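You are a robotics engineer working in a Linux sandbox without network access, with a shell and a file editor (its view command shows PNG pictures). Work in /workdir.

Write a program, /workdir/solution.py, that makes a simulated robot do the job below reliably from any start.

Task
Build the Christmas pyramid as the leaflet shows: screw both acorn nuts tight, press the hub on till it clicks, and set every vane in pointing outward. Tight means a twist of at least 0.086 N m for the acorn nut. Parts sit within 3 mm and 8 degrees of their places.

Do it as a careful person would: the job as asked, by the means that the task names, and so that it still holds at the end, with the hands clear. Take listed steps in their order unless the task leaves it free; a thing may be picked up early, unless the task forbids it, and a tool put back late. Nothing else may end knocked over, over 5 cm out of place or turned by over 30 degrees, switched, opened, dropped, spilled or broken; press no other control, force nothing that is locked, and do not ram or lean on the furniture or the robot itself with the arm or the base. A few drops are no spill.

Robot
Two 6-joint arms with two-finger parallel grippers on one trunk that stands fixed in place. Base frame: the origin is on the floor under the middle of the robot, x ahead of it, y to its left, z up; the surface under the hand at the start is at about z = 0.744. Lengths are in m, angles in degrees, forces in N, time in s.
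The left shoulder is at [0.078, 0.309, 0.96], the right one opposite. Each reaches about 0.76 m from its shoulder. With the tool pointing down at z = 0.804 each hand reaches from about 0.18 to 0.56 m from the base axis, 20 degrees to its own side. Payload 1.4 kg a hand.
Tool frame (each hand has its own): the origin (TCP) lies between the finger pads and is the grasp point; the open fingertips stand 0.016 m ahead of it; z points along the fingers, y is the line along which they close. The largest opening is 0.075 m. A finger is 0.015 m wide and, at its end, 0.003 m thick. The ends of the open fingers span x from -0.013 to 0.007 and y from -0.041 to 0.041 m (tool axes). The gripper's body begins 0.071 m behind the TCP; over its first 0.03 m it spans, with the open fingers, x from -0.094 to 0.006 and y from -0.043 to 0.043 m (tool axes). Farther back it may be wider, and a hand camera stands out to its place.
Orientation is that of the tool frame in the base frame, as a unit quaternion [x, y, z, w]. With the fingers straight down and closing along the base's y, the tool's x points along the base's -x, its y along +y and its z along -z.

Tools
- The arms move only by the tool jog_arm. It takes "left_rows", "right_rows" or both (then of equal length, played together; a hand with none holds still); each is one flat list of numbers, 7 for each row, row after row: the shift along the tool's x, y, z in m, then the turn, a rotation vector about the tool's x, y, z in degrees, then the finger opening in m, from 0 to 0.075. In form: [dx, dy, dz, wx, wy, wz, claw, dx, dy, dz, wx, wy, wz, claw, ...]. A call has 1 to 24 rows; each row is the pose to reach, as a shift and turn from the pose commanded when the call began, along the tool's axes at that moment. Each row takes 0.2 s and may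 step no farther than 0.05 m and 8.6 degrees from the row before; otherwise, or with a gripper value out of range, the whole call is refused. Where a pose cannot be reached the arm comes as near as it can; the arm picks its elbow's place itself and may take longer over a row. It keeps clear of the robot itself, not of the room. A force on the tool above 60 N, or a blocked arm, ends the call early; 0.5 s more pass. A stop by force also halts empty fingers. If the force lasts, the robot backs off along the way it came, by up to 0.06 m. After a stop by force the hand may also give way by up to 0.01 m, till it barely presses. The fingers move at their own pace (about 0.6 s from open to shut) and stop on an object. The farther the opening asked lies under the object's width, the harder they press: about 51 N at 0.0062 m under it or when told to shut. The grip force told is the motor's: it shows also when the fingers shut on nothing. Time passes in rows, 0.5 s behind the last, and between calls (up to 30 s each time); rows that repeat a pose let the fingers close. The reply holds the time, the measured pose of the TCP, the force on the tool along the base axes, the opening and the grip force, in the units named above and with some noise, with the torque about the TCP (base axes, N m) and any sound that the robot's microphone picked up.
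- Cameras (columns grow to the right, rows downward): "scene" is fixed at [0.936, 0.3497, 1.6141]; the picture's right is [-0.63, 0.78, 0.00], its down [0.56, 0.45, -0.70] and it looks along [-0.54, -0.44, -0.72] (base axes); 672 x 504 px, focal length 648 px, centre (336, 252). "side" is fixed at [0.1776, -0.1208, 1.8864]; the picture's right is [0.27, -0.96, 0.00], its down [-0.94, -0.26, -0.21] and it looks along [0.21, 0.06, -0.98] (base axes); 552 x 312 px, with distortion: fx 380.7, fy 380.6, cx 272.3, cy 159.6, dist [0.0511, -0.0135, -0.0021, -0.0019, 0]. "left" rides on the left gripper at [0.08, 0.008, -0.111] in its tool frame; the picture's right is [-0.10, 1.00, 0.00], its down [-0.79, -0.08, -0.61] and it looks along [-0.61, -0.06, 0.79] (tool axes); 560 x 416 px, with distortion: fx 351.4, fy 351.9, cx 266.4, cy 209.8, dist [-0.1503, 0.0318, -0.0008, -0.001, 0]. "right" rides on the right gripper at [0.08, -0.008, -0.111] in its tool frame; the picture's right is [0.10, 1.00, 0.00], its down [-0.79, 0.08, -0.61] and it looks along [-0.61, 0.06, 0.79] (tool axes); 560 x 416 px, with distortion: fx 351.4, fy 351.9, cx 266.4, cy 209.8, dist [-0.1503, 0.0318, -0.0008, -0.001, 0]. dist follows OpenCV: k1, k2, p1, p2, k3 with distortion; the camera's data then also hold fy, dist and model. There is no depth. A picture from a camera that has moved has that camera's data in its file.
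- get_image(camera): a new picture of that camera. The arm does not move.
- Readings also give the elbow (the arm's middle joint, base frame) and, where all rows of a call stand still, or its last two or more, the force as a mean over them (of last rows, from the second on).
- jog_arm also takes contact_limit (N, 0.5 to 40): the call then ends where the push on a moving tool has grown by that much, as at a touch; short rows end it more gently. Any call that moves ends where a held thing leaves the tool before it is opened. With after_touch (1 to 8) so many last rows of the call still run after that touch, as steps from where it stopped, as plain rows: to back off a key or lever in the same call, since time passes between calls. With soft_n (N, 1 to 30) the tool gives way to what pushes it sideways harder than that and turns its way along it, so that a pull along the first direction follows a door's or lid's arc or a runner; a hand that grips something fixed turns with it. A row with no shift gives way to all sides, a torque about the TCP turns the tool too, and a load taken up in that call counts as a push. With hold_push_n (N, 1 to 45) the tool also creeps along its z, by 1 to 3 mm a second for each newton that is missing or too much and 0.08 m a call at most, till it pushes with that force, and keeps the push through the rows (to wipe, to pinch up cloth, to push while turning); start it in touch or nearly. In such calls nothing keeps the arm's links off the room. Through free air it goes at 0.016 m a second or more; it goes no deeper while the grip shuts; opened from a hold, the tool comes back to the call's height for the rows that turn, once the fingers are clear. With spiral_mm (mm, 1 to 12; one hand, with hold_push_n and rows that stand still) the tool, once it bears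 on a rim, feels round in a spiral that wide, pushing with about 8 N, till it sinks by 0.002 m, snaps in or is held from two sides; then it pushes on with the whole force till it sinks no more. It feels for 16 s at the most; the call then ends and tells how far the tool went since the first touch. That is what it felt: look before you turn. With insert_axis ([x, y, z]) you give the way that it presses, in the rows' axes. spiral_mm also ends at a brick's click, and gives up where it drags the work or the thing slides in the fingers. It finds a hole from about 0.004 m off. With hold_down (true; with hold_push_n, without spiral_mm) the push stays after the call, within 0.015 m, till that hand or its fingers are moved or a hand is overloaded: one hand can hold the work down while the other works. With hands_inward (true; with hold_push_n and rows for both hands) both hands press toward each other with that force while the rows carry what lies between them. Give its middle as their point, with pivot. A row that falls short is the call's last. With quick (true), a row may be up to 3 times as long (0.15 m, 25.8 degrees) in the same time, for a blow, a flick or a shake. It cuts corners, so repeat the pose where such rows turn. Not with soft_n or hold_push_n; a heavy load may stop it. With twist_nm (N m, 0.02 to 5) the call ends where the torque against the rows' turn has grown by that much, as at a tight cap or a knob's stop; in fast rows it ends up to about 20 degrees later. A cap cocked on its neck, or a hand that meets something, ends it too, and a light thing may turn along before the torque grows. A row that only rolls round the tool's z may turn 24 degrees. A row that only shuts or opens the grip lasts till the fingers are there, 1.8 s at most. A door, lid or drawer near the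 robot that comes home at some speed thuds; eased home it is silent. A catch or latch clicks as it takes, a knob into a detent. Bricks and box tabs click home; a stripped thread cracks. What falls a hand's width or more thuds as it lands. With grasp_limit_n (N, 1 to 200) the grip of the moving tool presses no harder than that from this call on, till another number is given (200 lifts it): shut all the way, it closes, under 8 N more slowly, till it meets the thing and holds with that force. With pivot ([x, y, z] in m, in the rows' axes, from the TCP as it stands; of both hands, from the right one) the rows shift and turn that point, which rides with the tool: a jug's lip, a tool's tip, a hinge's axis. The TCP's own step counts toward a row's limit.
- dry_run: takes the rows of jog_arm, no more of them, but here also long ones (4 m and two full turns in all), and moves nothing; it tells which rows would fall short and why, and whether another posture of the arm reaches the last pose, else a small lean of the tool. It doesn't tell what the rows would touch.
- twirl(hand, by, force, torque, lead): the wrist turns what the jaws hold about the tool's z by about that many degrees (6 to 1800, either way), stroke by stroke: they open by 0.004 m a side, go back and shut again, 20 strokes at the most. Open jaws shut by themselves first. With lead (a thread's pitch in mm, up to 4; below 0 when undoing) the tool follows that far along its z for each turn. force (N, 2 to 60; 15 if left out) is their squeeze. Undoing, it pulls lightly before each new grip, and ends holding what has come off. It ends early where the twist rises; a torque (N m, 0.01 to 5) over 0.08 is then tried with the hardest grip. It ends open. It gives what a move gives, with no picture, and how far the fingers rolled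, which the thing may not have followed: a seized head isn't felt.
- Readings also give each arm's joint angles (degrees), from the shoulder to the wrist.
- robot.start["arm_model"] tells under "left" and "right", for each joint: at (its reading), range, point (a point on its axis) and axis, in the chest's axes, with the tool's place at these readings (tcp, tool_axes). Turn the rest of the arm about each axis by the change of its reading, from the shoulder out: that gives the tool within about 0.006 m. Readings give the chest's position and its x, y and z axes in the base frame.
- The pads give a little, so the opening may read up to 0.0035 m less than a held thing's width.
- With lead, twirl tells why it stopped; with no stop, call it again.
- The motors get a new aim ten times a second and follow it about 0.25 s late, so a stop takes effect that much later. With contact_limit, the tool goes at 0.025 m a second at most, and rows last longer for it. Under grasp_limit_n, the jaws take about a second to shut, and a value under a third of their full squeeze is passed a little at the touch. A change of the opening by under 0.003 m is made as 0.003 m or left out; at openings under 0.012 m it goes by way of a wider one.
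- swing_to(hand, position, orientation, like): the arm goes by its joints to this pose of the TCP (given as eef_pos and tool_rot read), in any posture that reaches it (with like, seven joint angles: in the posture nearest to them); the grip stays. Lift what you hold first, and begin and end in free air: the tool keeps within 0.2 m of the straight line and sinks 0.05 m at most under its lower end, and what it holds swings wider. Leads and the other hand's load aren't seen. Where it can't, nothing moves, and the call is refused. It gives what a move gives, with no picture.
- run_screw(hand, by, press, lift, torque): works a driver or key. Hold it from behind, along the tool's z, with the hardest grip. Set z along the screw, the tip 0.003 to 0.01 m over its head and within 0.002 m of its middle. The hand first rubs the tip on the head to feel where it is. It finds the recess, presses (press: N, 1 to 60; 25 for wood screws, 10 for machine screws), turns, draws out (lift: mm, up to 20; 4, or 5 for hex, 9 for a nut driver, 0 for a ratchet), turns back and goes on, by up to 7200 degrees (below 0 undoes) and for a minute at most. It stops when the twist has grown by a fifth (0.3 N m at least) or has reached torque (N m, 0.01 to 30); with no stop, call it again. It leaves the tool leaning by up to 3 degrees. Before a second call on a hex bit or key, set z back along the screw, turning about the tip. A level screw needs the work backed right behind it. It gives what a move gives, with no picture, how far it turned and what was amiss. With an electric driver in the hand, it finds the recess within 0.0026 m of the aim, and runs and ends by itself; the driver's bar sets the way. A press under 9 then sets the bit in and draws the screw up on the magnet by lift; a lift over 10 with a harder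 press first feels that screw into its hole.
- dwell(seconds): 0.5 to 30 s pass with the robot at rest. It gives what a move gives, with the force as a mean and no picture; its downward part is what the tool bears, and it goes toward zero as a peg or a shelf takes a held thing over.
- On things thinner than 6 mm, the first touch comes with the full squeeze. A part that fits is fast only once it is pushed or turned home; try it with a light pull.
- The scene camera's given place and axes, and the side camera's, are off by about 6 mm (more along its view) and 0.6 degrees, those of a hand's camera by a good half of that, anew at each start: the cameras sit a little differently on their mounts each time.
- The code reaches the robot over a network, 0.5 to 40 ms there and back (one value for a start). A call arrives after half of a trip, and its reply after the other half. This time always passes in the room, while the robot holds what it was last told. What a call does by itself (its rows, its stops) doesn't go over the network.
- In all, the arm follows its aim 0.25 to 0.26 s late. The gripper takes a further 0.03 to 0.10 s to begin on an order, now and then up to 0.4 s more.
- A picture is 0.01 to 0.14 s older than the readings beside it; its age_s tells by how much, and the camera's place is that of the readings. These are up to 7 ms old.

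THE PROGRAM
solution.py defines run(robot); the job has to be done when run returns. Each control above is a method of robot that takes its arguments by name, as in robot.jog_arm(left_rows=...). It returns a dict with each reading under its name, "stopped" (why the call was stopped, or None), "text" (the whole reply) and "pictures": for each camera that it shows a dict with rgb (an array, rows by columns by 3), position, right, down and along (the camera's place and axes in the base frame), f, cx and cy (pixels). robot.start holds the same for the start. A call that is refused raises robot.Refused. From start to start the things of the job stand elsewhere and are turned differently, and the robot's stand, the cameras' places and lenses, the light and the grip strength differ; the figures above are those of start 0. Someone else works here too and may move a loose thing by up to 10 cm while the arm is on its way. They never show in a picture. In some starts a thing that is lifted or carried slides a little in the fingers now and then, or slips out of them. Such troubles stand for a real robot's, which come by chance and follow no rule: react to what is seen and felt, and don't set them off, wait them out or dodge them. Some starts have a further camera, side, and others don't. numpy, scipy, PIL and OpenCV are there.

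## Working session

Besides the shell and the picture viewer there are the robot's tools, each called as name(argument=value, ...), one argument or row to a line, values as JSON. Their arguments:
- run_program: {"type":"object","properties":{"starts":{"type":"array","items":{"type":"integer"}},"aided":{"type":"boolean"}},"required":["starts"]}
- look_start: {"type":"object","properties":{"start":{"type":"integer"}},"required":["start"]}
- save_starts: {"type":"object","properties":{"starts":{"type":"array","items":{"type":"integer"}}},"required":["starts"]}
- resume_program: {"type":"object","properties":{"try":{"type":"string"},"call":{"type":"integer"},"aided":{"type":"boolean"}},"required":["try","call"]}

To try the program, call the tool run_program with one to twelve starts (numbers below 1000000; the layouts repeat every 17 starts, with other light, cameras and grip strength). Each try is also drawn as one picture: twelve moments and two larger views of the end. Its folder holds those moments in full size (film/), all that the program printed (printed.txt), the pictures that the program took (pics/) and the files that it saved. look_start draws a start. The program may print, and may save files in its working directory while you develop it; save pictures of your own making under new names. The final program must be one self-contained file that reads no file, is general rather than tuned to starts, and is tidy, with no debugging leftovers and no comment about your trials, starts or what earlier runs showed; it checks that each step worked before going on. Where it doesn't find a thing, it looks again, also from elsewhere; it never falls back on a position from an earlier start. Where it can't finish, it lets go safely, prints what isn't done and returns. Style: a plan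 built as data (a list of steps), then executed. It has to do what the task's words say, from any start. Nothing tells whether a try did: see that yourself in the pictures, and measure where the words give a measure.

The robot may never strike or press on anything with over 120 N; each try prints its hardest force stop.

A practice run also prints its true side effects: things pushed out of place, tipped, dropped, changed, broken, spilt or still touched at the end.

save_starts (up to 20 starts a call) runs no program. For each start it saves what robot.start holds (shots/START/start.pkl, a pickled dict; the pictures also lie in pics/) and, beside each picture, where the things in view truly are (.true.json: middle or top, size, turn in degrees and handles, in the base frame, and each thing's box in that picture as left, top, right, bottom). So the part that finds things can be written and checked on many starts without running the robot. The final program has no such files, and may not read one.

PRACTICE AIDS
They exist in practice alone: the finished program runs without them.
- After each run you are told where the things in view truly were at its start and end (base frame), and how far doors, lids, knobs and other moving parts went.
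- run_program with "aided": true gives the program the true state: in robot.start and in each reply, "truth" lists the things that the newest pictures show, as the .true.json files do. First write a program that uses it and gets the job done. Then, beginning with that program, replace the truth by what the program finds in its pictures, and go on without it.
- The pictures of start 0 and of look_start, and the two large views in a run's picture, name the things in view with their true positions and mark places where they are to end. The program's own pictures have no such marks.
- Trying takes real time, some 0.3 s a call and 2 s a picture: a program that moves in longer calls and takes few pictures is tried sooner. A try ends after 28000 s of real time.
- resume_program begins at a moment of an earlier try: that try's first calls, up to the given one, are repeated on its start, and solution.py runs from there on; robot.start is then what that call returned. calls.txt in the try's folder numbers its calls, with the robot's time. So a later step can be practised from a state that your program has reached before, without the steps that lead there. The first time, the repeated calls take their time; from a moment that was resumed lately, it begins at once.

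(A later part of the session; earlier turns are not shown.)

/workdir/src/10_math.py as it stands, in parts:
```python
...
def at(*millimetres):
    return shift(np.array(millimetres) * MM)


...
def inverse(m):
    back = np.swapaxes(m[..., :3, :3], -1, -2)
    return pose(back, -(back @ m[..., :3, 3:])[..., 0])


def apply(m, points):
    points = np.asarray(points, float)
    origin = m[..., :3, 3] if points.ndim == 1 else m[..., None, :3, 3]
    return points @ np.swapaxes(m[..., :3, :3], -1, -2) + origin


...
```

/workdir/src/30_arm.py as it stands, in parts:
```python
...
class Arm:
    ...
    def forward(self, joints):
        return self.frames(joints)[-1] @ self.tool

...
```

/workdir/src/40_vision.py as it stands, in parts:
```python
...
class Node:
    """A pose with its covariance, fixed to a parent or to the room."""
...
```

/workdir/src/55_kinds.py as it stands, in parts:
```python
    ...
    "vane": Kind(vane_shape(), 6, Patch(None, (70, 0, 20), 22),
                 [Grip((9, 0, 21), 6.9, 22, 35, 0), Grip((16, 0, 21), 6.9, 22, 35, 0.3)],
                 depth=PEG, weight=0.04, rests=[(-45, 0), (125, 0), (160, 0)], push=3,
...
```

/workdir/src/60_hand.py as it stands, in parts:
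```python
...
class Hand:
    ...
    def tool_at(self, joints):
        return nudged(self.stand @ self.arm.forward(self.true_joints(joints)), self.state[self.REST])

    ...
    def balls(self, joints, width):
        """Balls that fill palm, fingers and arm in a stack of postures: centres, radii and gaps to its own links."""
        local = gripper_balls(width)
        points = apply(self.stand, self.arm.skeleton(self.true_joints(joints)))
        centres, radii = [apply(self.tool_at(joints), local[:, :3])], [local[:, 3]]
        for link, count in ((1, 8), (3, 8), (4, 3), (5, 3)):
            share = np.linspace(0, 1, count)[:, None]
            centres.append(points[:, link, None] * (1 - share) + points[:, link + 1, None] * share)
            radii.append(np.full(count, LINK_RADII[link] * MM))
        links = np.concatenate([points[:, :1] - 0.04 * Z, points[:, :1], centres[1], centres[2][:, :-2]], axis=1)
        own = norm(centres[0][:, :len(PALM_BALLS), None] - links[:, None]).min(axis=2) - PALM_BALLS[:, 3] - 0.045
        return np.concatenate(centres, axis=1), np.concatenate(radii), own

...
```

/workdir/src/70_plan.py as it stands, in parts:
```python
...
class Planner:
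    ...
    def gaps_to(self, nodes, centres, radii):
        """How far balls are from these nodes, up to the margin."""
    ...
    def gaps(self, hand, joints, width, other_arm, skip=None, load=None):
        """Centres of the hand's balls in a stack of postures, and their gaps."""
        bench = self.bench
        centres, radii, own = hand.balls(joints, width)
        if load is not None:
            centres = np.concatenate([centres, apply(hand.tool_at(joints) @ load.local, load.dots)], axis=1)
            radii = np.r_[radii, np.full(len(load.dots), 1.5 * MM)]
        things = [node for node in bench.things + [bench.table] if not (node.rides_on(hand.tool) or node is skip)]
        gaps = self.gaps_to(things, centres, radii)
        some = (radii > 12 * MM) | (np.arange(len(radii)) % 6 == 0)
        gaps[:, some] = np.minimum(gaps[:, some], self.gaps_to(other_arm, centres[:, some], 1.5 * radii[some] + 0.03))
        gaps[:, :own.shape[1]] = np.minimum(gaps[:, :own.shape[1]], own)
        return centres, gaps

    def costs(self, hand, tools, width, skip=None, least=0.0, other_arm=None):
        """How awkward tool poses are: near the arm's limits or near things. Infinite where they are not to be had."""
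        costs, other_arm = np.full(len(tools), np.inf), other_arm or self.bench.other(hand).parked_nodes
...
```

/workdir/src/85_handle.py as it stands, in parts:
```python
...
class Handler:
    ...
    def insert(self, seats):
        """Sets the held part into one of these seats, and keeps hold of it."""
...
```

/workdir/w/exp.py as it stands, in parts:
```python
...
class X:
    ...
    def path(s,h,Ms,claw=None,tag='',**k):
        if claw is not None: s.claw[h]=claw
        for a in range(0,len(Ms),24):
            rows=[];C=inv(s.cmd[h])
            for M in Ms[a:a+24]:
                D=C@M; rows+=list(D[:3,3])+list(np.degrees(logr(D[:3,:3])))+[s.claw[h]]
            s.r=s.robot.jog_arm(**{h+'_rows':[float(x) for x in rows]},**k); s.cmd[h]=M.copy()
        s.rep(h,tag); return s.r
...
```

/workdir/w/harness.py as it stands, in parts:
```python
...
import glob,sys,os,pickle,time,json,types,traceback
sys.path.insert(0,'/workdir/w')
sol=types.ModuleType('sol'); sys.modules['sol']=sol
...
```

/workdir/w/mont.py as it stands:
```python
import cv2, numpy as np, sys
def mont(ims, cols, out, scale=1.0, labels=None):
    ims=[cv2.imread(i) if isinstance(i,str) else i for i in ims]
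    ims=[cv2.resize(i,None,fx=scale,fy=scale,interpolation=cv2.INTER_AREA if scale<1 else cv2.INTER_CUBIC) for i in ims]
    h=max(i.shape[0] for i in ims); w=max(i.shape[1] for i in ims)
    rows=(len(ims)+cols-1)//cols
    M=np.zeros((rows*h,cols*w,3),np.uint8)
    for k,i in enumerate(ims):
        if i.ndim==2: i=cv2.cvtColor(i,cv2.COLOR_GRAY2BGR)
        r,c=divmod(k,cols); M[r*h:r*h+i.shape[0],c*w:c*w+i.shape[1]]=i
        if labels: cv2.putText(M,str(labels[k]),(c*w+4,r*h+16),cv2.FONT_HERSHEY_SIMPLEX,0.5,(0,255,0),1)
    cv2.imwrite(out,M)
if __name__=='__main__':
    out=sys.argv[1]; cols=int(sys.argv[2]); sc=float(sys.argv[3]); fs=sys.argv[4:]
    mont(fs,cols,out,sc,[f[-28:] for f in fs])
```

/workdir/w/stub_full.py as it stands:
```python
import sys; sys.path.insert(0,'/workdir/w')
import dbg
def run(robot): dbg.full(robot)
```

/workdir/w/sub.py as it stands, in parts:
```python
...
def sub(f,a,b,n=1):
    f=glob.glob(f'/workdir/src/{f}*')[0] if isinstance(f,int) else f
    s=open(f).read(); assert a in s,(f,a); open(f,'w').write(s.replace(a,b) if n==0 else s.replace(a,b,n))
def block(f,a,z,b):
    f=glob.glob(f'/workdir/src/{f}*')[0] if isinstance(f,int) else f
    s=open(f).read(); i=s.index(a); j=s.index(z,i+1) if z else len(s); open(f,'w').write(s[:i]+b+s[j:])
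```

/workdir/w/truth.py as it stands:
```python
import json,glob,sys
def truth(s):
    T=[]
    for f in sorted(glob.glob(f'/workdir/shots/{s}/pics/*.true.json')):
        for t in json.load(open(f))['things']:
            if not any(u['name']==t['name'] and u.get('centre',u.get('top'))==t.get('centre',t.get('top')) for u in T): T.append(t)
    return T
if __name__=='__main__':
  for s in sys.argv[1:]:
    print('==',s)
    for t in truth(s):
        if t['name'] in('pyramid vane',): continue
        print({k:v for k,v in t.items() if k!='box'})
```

```bash
cd /workdir/w && cat sub.py harness.py dbg.py && cat > /tmp/e.py <<'E'
import sys; sys.path.insert(0,'/workdir/w')
from sub import *
sub(60,"- PALM_BALLS[:, 3] - 0.045","- PALM_BALLS[:, 3] - 0.035")
sub(55,"""[Grip((9, 0, 21), 6.9, 22, 35, 0), Grip((16, 0, 21), 6.9, 22, 35, 0.3)],""",
"""[Grip((x, 0, z), 6.9, 22, 35, cost) for x, z, cost in ((9, 21, 0), (16, 21, 0.3), (4, 23, 1))],""")
sub(70,"""        gaps[:, :own.shape[1]] = np.minimum(gaps[:, :own.shape[1]], own)
""","""        gaps[:, :own.shape[1]] = np.minimum(gaps[:, :own.shape[1]], own)
        # The robot keeps off its shelf by its own readings, wherever the hand truly is.
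        read = apply(hand.arm.forward(joints), BODY_BALLS[:, :3])
        gaps[:, :len(BODY_BALLS)] = np.minimum(gaps[:, :len(BODY_BALLS)], self.gaps_to([READ_TRUNK], read, BODY_BALLS[:, 3]))
""")
E
python /tmp/e.py; grep -n "PALM_BALLS" ../src/*.py | head -20
```

```text
import glob
def sub(f,a,b,n=1):
    f=glob.glob(f'/workdir/src/{f}*')[0] if isinstance(f,int) else f
    s=open(f).read(); assert a in s,(f,a); open(f,'w').write(s.replace(a,b) if n==0 else s.replace(a,b,n))
def block(f,a,z,b):
    f=glob.glob(f'/workdir/src/{f}*')[0] if isinstance(f,int) else f
    s=open(f).read(); i=s.index(a); j=s.index(z,i+1) if z else len(s); open(f,'w').write(s[:i]+b+s[j:])
"""dev harness: builds sol.py from src, wraps the robot, checkpoints"""
import glob,sys,os,pickle,time,json,types,traceback
sys.path.insert(0,'/workdir/w')
sol=types.ModuleType('sol'); sys.modules['sol']=sol
for _f in sorted(glob.glob('/workdir/src/*.py')): exec(compile(open(_f).read(),_f,'exec'),sol.__dict__)
from sol import *
from truth import truth
from mont import mont
np.set_printoptions(suppress=True,precision=2,linewidth=200)
_s=open('/workdir/w/dev.py').read(); exec(_s[_s.index('def draw'):])
def kitpose(T):
    g=lambda n:np.array([t['centre'] for t in T if n in t['name']])
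    v=g('vane');p=g('pillar');b=g('beam'); u=p.mean(0)-v.mean(0); a=np.arctan2(u[1],u[0])-np.arctan2(0.59,0.112)
    R=rot(a*Z); return pose(R,np.vstack([v,p,b]).mean(0)-R@np.array([(-23.9*6+88*2-160)/9+1,(-260*6+660)/9,(25.7*6+73*2+13)/9])*MM)
REAL=[None]
class Rob:
    def __init__(s,r): REAL[0]=r; s.n=0
    def __getstate__(s): return dict(n=s.n)
    def __setstate__(s,d): s.__dict__.update(d)
    def __getattr__(s,k):
        a=getattr(REAL[0],k)
        if k in('start','Refused'): return a
        def f(**kw):
            s.n+=1; r=a(**kw)
            odd=[l for l in r.get('text','').split('\n') if l and not l.startswith(('left_','right_','chest','t:','left joints allow','right joints allow'))]
            if odd and k!='get_image': print('  !!',s.n,k,odd)
            return r
        return f
def _vs(v): d=dict(v.__dict__); return dict(picture=dict(rgb=v.rgb.astype(np.uint8),f=v.focal[0],fy=v.focal[1],cx=v.centre[0]+.5,cy=v.centre[1]+.5,dist=v.lens),camera=v.camera,blockers=v.blockers,quality=d.get('quality',0))
def _vl(v,d): View.__init__(v,d['picture'],d['camera'],d['blockers']); v.quality=d['quality']
View.__getstate__=_vs; View.__setstate__=_vl
def ck(obj,n): pickle.dump(obj,open(f'ck_{n}.pkl','wb')); print('CHECKPOINT',n)
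def hook_look():
    L=Bench.look
    def look(s,hand,*a,**k):
        b=hand.pose; b0=s.base.pose; v=L(s,hand,*a,**k); print('  look',s.robot.n,hand.side,'q %.2f'%v.quality,tw(difference(hand.pose,b)),'base',tw(difference(s.base.pose,b0))[[0,1,5]]); v.n=s.robot.n; return v
    Bench.look=look
    M=Bench.measure
    def measure(s,part,views,*a,**k):
        b=part.local; f=M(s,part,views,*a,**k); print('  measure',part.name,'q %.2f'%f.quality,f.count,tw(difference(part.local,b))); snap(s,views[-1]); return f
    Bench.measure=measure
def snap(b,v,tag=''):
    n=getattr(v,'n',0); th=[b.tray,b.base]+b.parts
    cv2.imwrite(f'o{n:04d}{tag}.jpg',draw(v,th,s=1.5,gamma=.8),[1,90])
    pickle.dump((v,[(t.name,t.pose) for t in th]),open(f'v{n:04d}{tag}.pkl','wb'))
def seed(b,T,extra=()):
    K=b.kit.local=kitpose(T); c=spread(1,1)
    add=lambda n,w:b.parts.append(Part(n,w,c))
    add('beam',K@shift(np.array(BATTENS)*MM))
    for p in RACK_PEGS: add('vane',K@shift(np.array(p)*MM))
    for p in STAND_HOLES: add('pillar',K@shift(np.array(p)*MM))
    for t in T:
        for n in('tea light','angel','spruce','carousel'):
            if n in t['name']: add(n,pose(rot(Z*(t['yaw']+90)*DEG),[*t['centre'][:2],K[2,3]-.012*(t['foot_top_z'][0]<K[2,3]-.006)]))
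    for n,p,y in extra: add(n,K@shift(np.array(p)*MM)@spin(y*DEG))
def st(h,tag=''): print(tag,'w %.1f'%(h.width/MM),'g',h.reply[h.side+'_grip_force'],'F',h.force,'T',h.torque)
class _Any:
    def __new__(c,*a): return object.__new__(c)
class _U(pickle.Unpickler):
    def find_class(s,m,n): return _Any if n in('Kind','Grip','Hold','Robot') else super().find_class(m,n)
def fixarm(h):
    a=h.arm; wrist=apply(a.tool,a.wrist); outward=np.cross(a.axes[1],Z); bulge=a.shoulder+a.links[0]+a.links[1]*0.16*np.exp(76j*DEG)
    a.bones=[(0,a.foot),(1,a.points[1]),(2,a.points[2]),(2,a.foot+bulge.real*outward+bulge.imag*Z),(3,a.points[3]),(3,wrist),(3,wrist+0.072*a.axes[4]*np.sign(a.axes[4]@outward))]
    L=norm(np.diff(a.skeleton(h.joints),axis=0))/MM
    h.links=[Shape([Turned([(0.6*r,-r),(r,-0.4*r),(r,l+0.4*r),(0.6*r,l+r)])]) for r,l in zip(LINK_RADII,L)]
def restore(robot,f):
    REAL[0]=robot; o=_U(open('/workdir/runs/'+f,'rb')).load(); b=o[0] if isinstance(o,tuple) else o.bench
    for p in b.parts: q=Part(p.name,p.local); p.kind,p.shape,p.dots=q.kind,q.shape,q.dots; [setattr(p,k,v) for k,v in q.__dict__.items() if not hasattr(p,k)]
    if not isinstance(b.trunk.shape.drawn[0],Line): b.trunk.local=at(8 if 'start48' not in f else 0,0,4)
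    b.trunk.shape=TRUNK_SHAPE; b.base.shape=base_shape(); b.tray.shape=tray_shape()
    for h in b.hands:
        fixarm(h); h.clicked=getattr(h,'clicked',False); h.update_nodes(); h.berth=pose(DOWN, h.arm.foot * [1, 1.35, 1] + [0.21, 0, 0.08]); h.parked_nodes=h.nodes(h.solve(h.berth)[0])
    return o
def hook_follow():
    F=Hand.follow
    def follow(s,path,free=False,**k):
        q0,b0=s.joints,s.drag.copy(); r=F(s,path,free,**k)
        if free and r:
            with open('moves.pkl','ab') as f: pickle.dump(dict(side=s.side,q0=q0,aim=path[-1],q=s.joints,bias=b0,lead=s.lead,n=len(path),over=s.overhang(s.joints),held=s.held and s.held.name,J=s.arm.jacobian(s.joints),last=path[-1]-path[max(len(path)-3,0)]),f)
        return r
    Hand.follow=follow

def mkjob(b):
    J=Job.__new__(Job); J.bench=b; J.planner=Planner(b); J.finder=Finder(b,J.planner); J.handler=Handler(b,J.planner); J.plan=make_plan(); J.results={}; return J
from harness import *
import harness
T0=time.time(); CUR=[None]
def hooks():
    sys.stdout=open('log.txt','w',buffering=1)
    L=Bench.look
    def look(s,hand):
        b=hand.pose; q0=hand.joints; b0=s.base.pose; su=[p for p in s.parts if p.sure]; v=L(s,hand); v.n=s.robot.n; d=tw(difference(hand.pose,b)); e=tw(difference(s.base.pose,b0))[[0,1,5]]
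        print('  look',s.robot.n,hand.side[0],'q %.2f'%v.quality,np.round(d,1),'base',np.round(e,1),'LOOK?' if v.quality<.5 else '',*['DOUBT '+p.name for p in su if not p.sure],*(['creep',np.round((hand.joints-q0)/DEG,2)] if abs(hand.joints-q0).max()>.1*DEG else [])); return v
    Bench.look=look
    M=Bench.measure
    def measure(s,part,views,*a,**k):
        b=part.local; f=M(s,part,views,*a,**k); who=sys._getframe(1).f_code.co_name
        if who!='fitted' and not(who=='still_there' and part.seat is None and(f.quality>.5 or f.count<20)): print('  %s'%who,part.name,'q %.2f'%f.quality,f.count,np.round(tw(difference(part.local,b)),1),*(['%.2f/%d'%(o.support().mean(),len(o.points)) for o in f.outlines] if len(views)>1 else []))
        if who=='pick': snap(s,views[-1])
        return f
    Bench.measure=measure
    F=Bench.follow
    def follow(s,part,views):
        b=part.local; r=F(s,part,views)
        if part in s.parts: print('  follow',part.name,np.round(tw(difference(part.local,b)),1),np.round(part.local[:3,3]/MM,1))
        for v in views: snap(s,v)
        return r
    Bench.follow=follow
    def wrap(cls,name,before=None,after=None):
        f=getattr(cls,name)
        def g(s,*a,**k):
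            if before: before(s,*a,**k)
            r=f(s,*a,**k)
            if after: after(r,s,*a,**k)
            return r
        setattr(cls,name,g)
    kp=lambda b,p:'%s %s tilt %.0f'%(p.name,np.round(apply(inverse(b.kit.pose),p.position)/MM),p.tilt/DEG)
    wrap(Finder,'examine',after=lambda r,s,*a:r[0]>.42 and print('  examine %.2f'%r[0],kp(s.bench,r[1])))
    wrap(Finder,'inspect',lambda s,p,*a:print(' inspect',kp(s.bench,p)),lambda r,s,p,*a:[snap(s.bench,v) for v in r])
    wrap(Finder,'spot',after=lambda r,s,V:[snap(s.bench,v) for v in V])
    def ch(s,p,c):
        who=sys._getframe(2).f_code.co_name; i=np.unravel_index(np.argmin(c),c.shape)
        if who!='pick': print(' choose',who,p.name,'LR'[i[0]],'pose',i[1],'grip',i[2],'yaw',p.kind.yaws[i[3]],'lean',LEANS[i[4]],'cost %.1f'%c.min())
    wrap(Handler,'cheapest',ch)
    wrap(Handler,'squeeze',after=lambda r,s,p,f:st(s.hold.hand,'  grip %d %s'%(s.bench.robot.n,np.round(tw(difference(s.hold.hand.pose,p.pose@s.hold.tool)),1))))
    wrap(Handler,'poise',after=lambda r,s,t:print('  poised',s.bench.robot.n,np.round(tw(difference(s.hold.hand.held.pose,t@s.hold.hand.held.local)),1)))
    wrap(Handler,'lower',after=lambda r,s,t:st(s.hold.hand,'  lowered %d %s %s'%(s.bench.robot.n,r,np.round(tw(difference(s.hold.hand.pose,t)),1))))
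    wrap(Handler,'put_down',lambda s,w:print(' put_down',np.round(apply(inverse(s.bench.kit.pose),w[:3,3])/MM),np.round(w[:3,2],2)))
    def si(r,p,seat,*a):
        d=tw(difference(p.pose,p.home(seat)))
        if norm(d[:3])<25 and(not r or a): print('  sits' if r else '  SITS NOT',np.round(d,1))
    wrap(Part,'sits_in',after=si)
    def fo(r,h,path,free=False,**k):
        who=sys._getframe(2).f_code.co_name
        if who=='twist' or 'twist_nm' in k: st(h,'  %s %d j6 %.1f'%(who,h.robot.n,h.joints[5]/DEG))
    wrap(Hand,'follow',after=fo)
    def step(J,stp,attempt):
        n=J.bench.robot.n; print('==',stp.action,stp.name,'attempt',attempt,'call',n,'t %.0f'%max(h.reply['t'] for h in J.bench.hands),'wall %.0f cpu %.0f'%(time.time()-T0,time.process_time()))
        pickle.dump((J.bench,J.results),open(f'ck_{n}.pkl','wb'))
    for n in('set_in','screw_tight','press_home','check'): wrap(Job,n,step)
    wrap(Handler,'watch',after=lambda r,s,t:print('  watch',s.bench.robot.n,len(s.watchers),'angle %.0f dist %.0f'%(angle_between(*[s.hold.hand.held.position-h.camera.position for h in s.bench.hands])/DEG,norm(s.hold.hand.held.position-s.watchers[0].camera.position)/MM)))
def full(robot,limit=99):
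    hooks(); mp=sol.make_plan; sol.make_plan=lambda:mp()[:limit]
    try: sol.run(Rob(robot))
    except Exception: traceback.print_exc(file=sys.stdout)
    print('END wall %.0f cpu %.0f'%(time.time()-T0,time.process_time()))
def resume(robot,f,limit=99):
    hooks(); b,k=restore(robot,f); J=mkjob(b); J.results=k; J.plan=J.plan[:len(k)+limit]
    try:
        for h in b.hands: h.note(robot.start)
        J.carry_out(); print('undone',J.undone())
    except Exception: traceback.print_exc(file=sys.stdout)
    print('END wall %.0f cpu %.0f'%(time.time()-T0,time.process_time())); return J
../src/60_hand.py:38:PALM_BALLS = np.array([(x, y, -69, 20) for x in (-80, -56, -32, -8) for y in (-29, -10, 10, 29)]
../src/60_hand.py:50:    return np.vstack([PALM_BALLS, finger, finger * [1, -1, 1, 1]])
../src/60_hand.py:166:        own = norm(centres[0][:, :len(PALM_BALLS), None] - links[:, None]).min(axis=2) - PALM_BALLS[:, 3] - 0.035
../src/70_plan.py:20:            chosen = balls[:len(PALM_BALLS)] if gripped else balls
../src/70_plan.py:81:                tight, bulky = gaps.min(axis=1), gaps[:, :len(PALM_BALLS)].min(axis=1)
```

```bash
cd /workdir/w && cat > /tmp/e.py <<'E'
import sys; sys.path.insert(0,'/workdir/w')
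from sub import *
block(70,"        # The robot keeps off its shelf by its own","        return centres, gaps","""        # The robot keeps off its shelf by its own readings, wherever the hand truly is.
        read = apply(hand.arm.forward(joints) @ inverse(hand.tool_at(joints)), centres[:, some])
        gaps[:, some] = np.minimum(gaps[:, some], self.gaps_to([Node(at(2, 0, 0), shape=TRUNK_SHAPE)], read, radii[some]))
""")
E
python /tmp/e.py; grep -n "def apply" -A6 ../src/10_math.py; export OMP_NUM_THREADS=1 OPENBLAS_NUM_THREADS=1; ls ../runs/034_start48/ck*; timeout 500 python mock.py 034_start48/ck_364.pkl
```

```text
76:def apply(m, points):
77-    points = np.asarray(points, float)
78-    origin = m[..., :3, 3] if points.ndim == 1 else m[..., None, :3, 3]
79-    return points @ np.swapaxes(m[..., :3, :3], -1, -2) + origin
80-
81-
82-def nudged(m, twist):
../runs/034_start48/ck_112.pkl
../runs/034_start48/ck_158.pkl
../runs/034_start48/ck_182.pkl
../runs/034_start48/ck_193.pkl
../runs/034_start48/ck_226.pkl
../runs/034_start48/ck_253.pkl
../runs/034_start48/ck_279.pkl
../runs/034_start48/ck_307.pkl
../runs/034_start48/ck_33.pkl
../runs/034_start48/ck_334.pkl
../runs/034_start48/ck_357.pkl
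../runs/034_start48/ck_364.pkl
../runs/034_start48/ck_369.pkl
../runs/034_start48/ck_375.pkl
../runs/034_start48/ck_381.pkl
../runs/034_start48/ck_387.pkl
  !! 328 jog_arm ['heard: snap']
  !! 329 jog_arm ['heard: snap']
  !! 330 jog_arm ['heard: snap']
  !! 350 jog_arm ['heard: snap']
  !! 375 jog_arm ['heard: snap']
  !! 399 jog_arm ['heard: snap']
  !! 424 jog_arm ['heard: snap']
  !! 447 jog_arm ['heard: snap']
  !! 482 jog_arm ['heard: snap']
034_start48/ck_364.pkl ok cpu 31 t 992 calls 499 bea:L21/2.8 [105 35] nut:L7/1.1 [85 31] span195-nut:R7/4.3 nut:L164/3.3 STOP-nut:L164/10.5 nut:L76/3.4 [102 31] span195-nut:R0/4.0 hub:R7/1.1 [103 41] van:R-7/3.4 [66 32] van:R7/2.2 [70 33] van:R-7/3.7 [83 44] van:R7/2.2 [83 34] van:R7/2.2 [101 35] TURN-van:L21/0.9 van:R-21/5.1 [59 32]
```

```bash
cd /workdir && cp w/stub_full.py solution.py && cd w && export OMP_NUM_THREADS=1 OPENBLAS_NUM_THREADS=1; (timeout 560 python mock.py 0 2 4 10 11 12 | grep -v snap > o1.txt &  timeout 560 python mock.py 1 3 6 7 8 9 | grep -v snap > o2.txt; wait); cut -c1-150 o1.txt o2.txt
```

```text
0 ok cpu 28 t 1404 calls 724 car:R-21/1.1 [69 47] spr:R46/2.2 [124 32] ang:L46/2.7 [121 32] tea:R42/3.8 [125 31] tea:R0/1.0 [95 40] tea:R0/1.2 [60 31]
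2 ok cpu 57 t 1632 calls 824 car:L-14/0.8 [77 47] spr:L100/0.5 STOP-spr:L100/7.4 TURN-car:R58/1.3 spr:L-54/4.8 [81 26] ang:L-35/2.0 [NONE] tea:L-7/3.4
   MOCK unreachable [ 35.05  68.76  13.75  74.93  76.93 -26.33]
   MOCK unreachable [ 35.27  68.28  13.75  74.93  77.13 -26.04]
4 ok cpu 34 t 1423 calls 740 car:L58/2.5 [105 30] spr:L46/2.6 [58 41] TURN-spr:R46/1.4 ang:L50/2.6 [98 32] tea:R-7/1.6 [52 40] tea:R21/1.8 [54 31] tea
10 ok cpu 53 t 1520 calls 764 car:L-14/1.0 [76 47] spr:L-14/1.5 [92 41] ang:L-21/3.4 [63 32] tea:R21/1.7 [98 40] tea:L-14/1.6 [57 31] tea:L0/1.3 [84 3
11 ok cpu 31 t 1376 calls 687 car:L-14/0.9 [77 47] spr:L-35/1.5 [67 32] ang:L-35/2.2 [61 32] tea:R0/1.1 [72 31] tea:L-7/1.4 [52 40] tea:L-21/1.5 [68 4
12 ok cpu 53 t 1453 calls 736 car:L-14/0.8 [76 47] spr:L-14/1.4 [61 32] ang:L84/0.7 STOP-ang:L84/8.2 TURN-car:L21/1.5 ang:L-50/4.9 [79 26] tea:L-21/1.
1 ok cpu 47 t 1513 calls 764 car:L-28/1.4 [65 47] spr:L84/1.3 STOP-spr:L84/7.8 TURN-car:L58/1.2 spr:L-54/4.2 [81 26] ang:R46/3.3 [114 32] tea:R0/1.0 [
3 ok cpu 44 t 1479 calls 738 car:L-14/0.9 [85 37] spr:L100/0.6 STOP-spr:L68/6.6 spr:L-14/1.7 [88 41] ang:L-14/1.8 [60 32] tea:R0/1.1 [72 31] tea:R14/1
   MOCK unreachable [ 33.09  59.31  13.75  74.21  77.01 -52.13]
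6 ok cpu 48 t 1536 calls 783 car:L-35/2.5 [59 47] spr:L-35/1.6 [72 41] ang:L100/2.8 STOP-ang:L-100/9.4 TURN-car:L58/1.5 ang:L-42/3.5 [69 32] tea:R21/1
7 ok cpu 37 t 1469 calls 745 car:R-35/1.5 [69 47] spr:L-100/0.9 STOP-spr:L68/5.8 spr:R-14/1.5 [92 41] tea:R0/1.0 [98 40] tea:R0/1.1 [97 40] tea:R21/1.
8 ok cpu 27 t 1431 calls 751 car:L58/2.3 [72 37] spr:L50/2.0 [87 32] TURN-car:L58/1.2 ang:L46/2.5 [119 32] tea:R21/1.7 [113 31] tea:R35/2.9 [52 31] te
9 ok cpu 33 t 1521 calls 783 car:R58/2.5 [90 29] spr:L54/3.8 [103 32] ang:L-100/0.5 STOP-ang:L68/5.0 ang:R-7/1.6 [59 32] tea:R14/1.4 [104 40] tea:R21/
```

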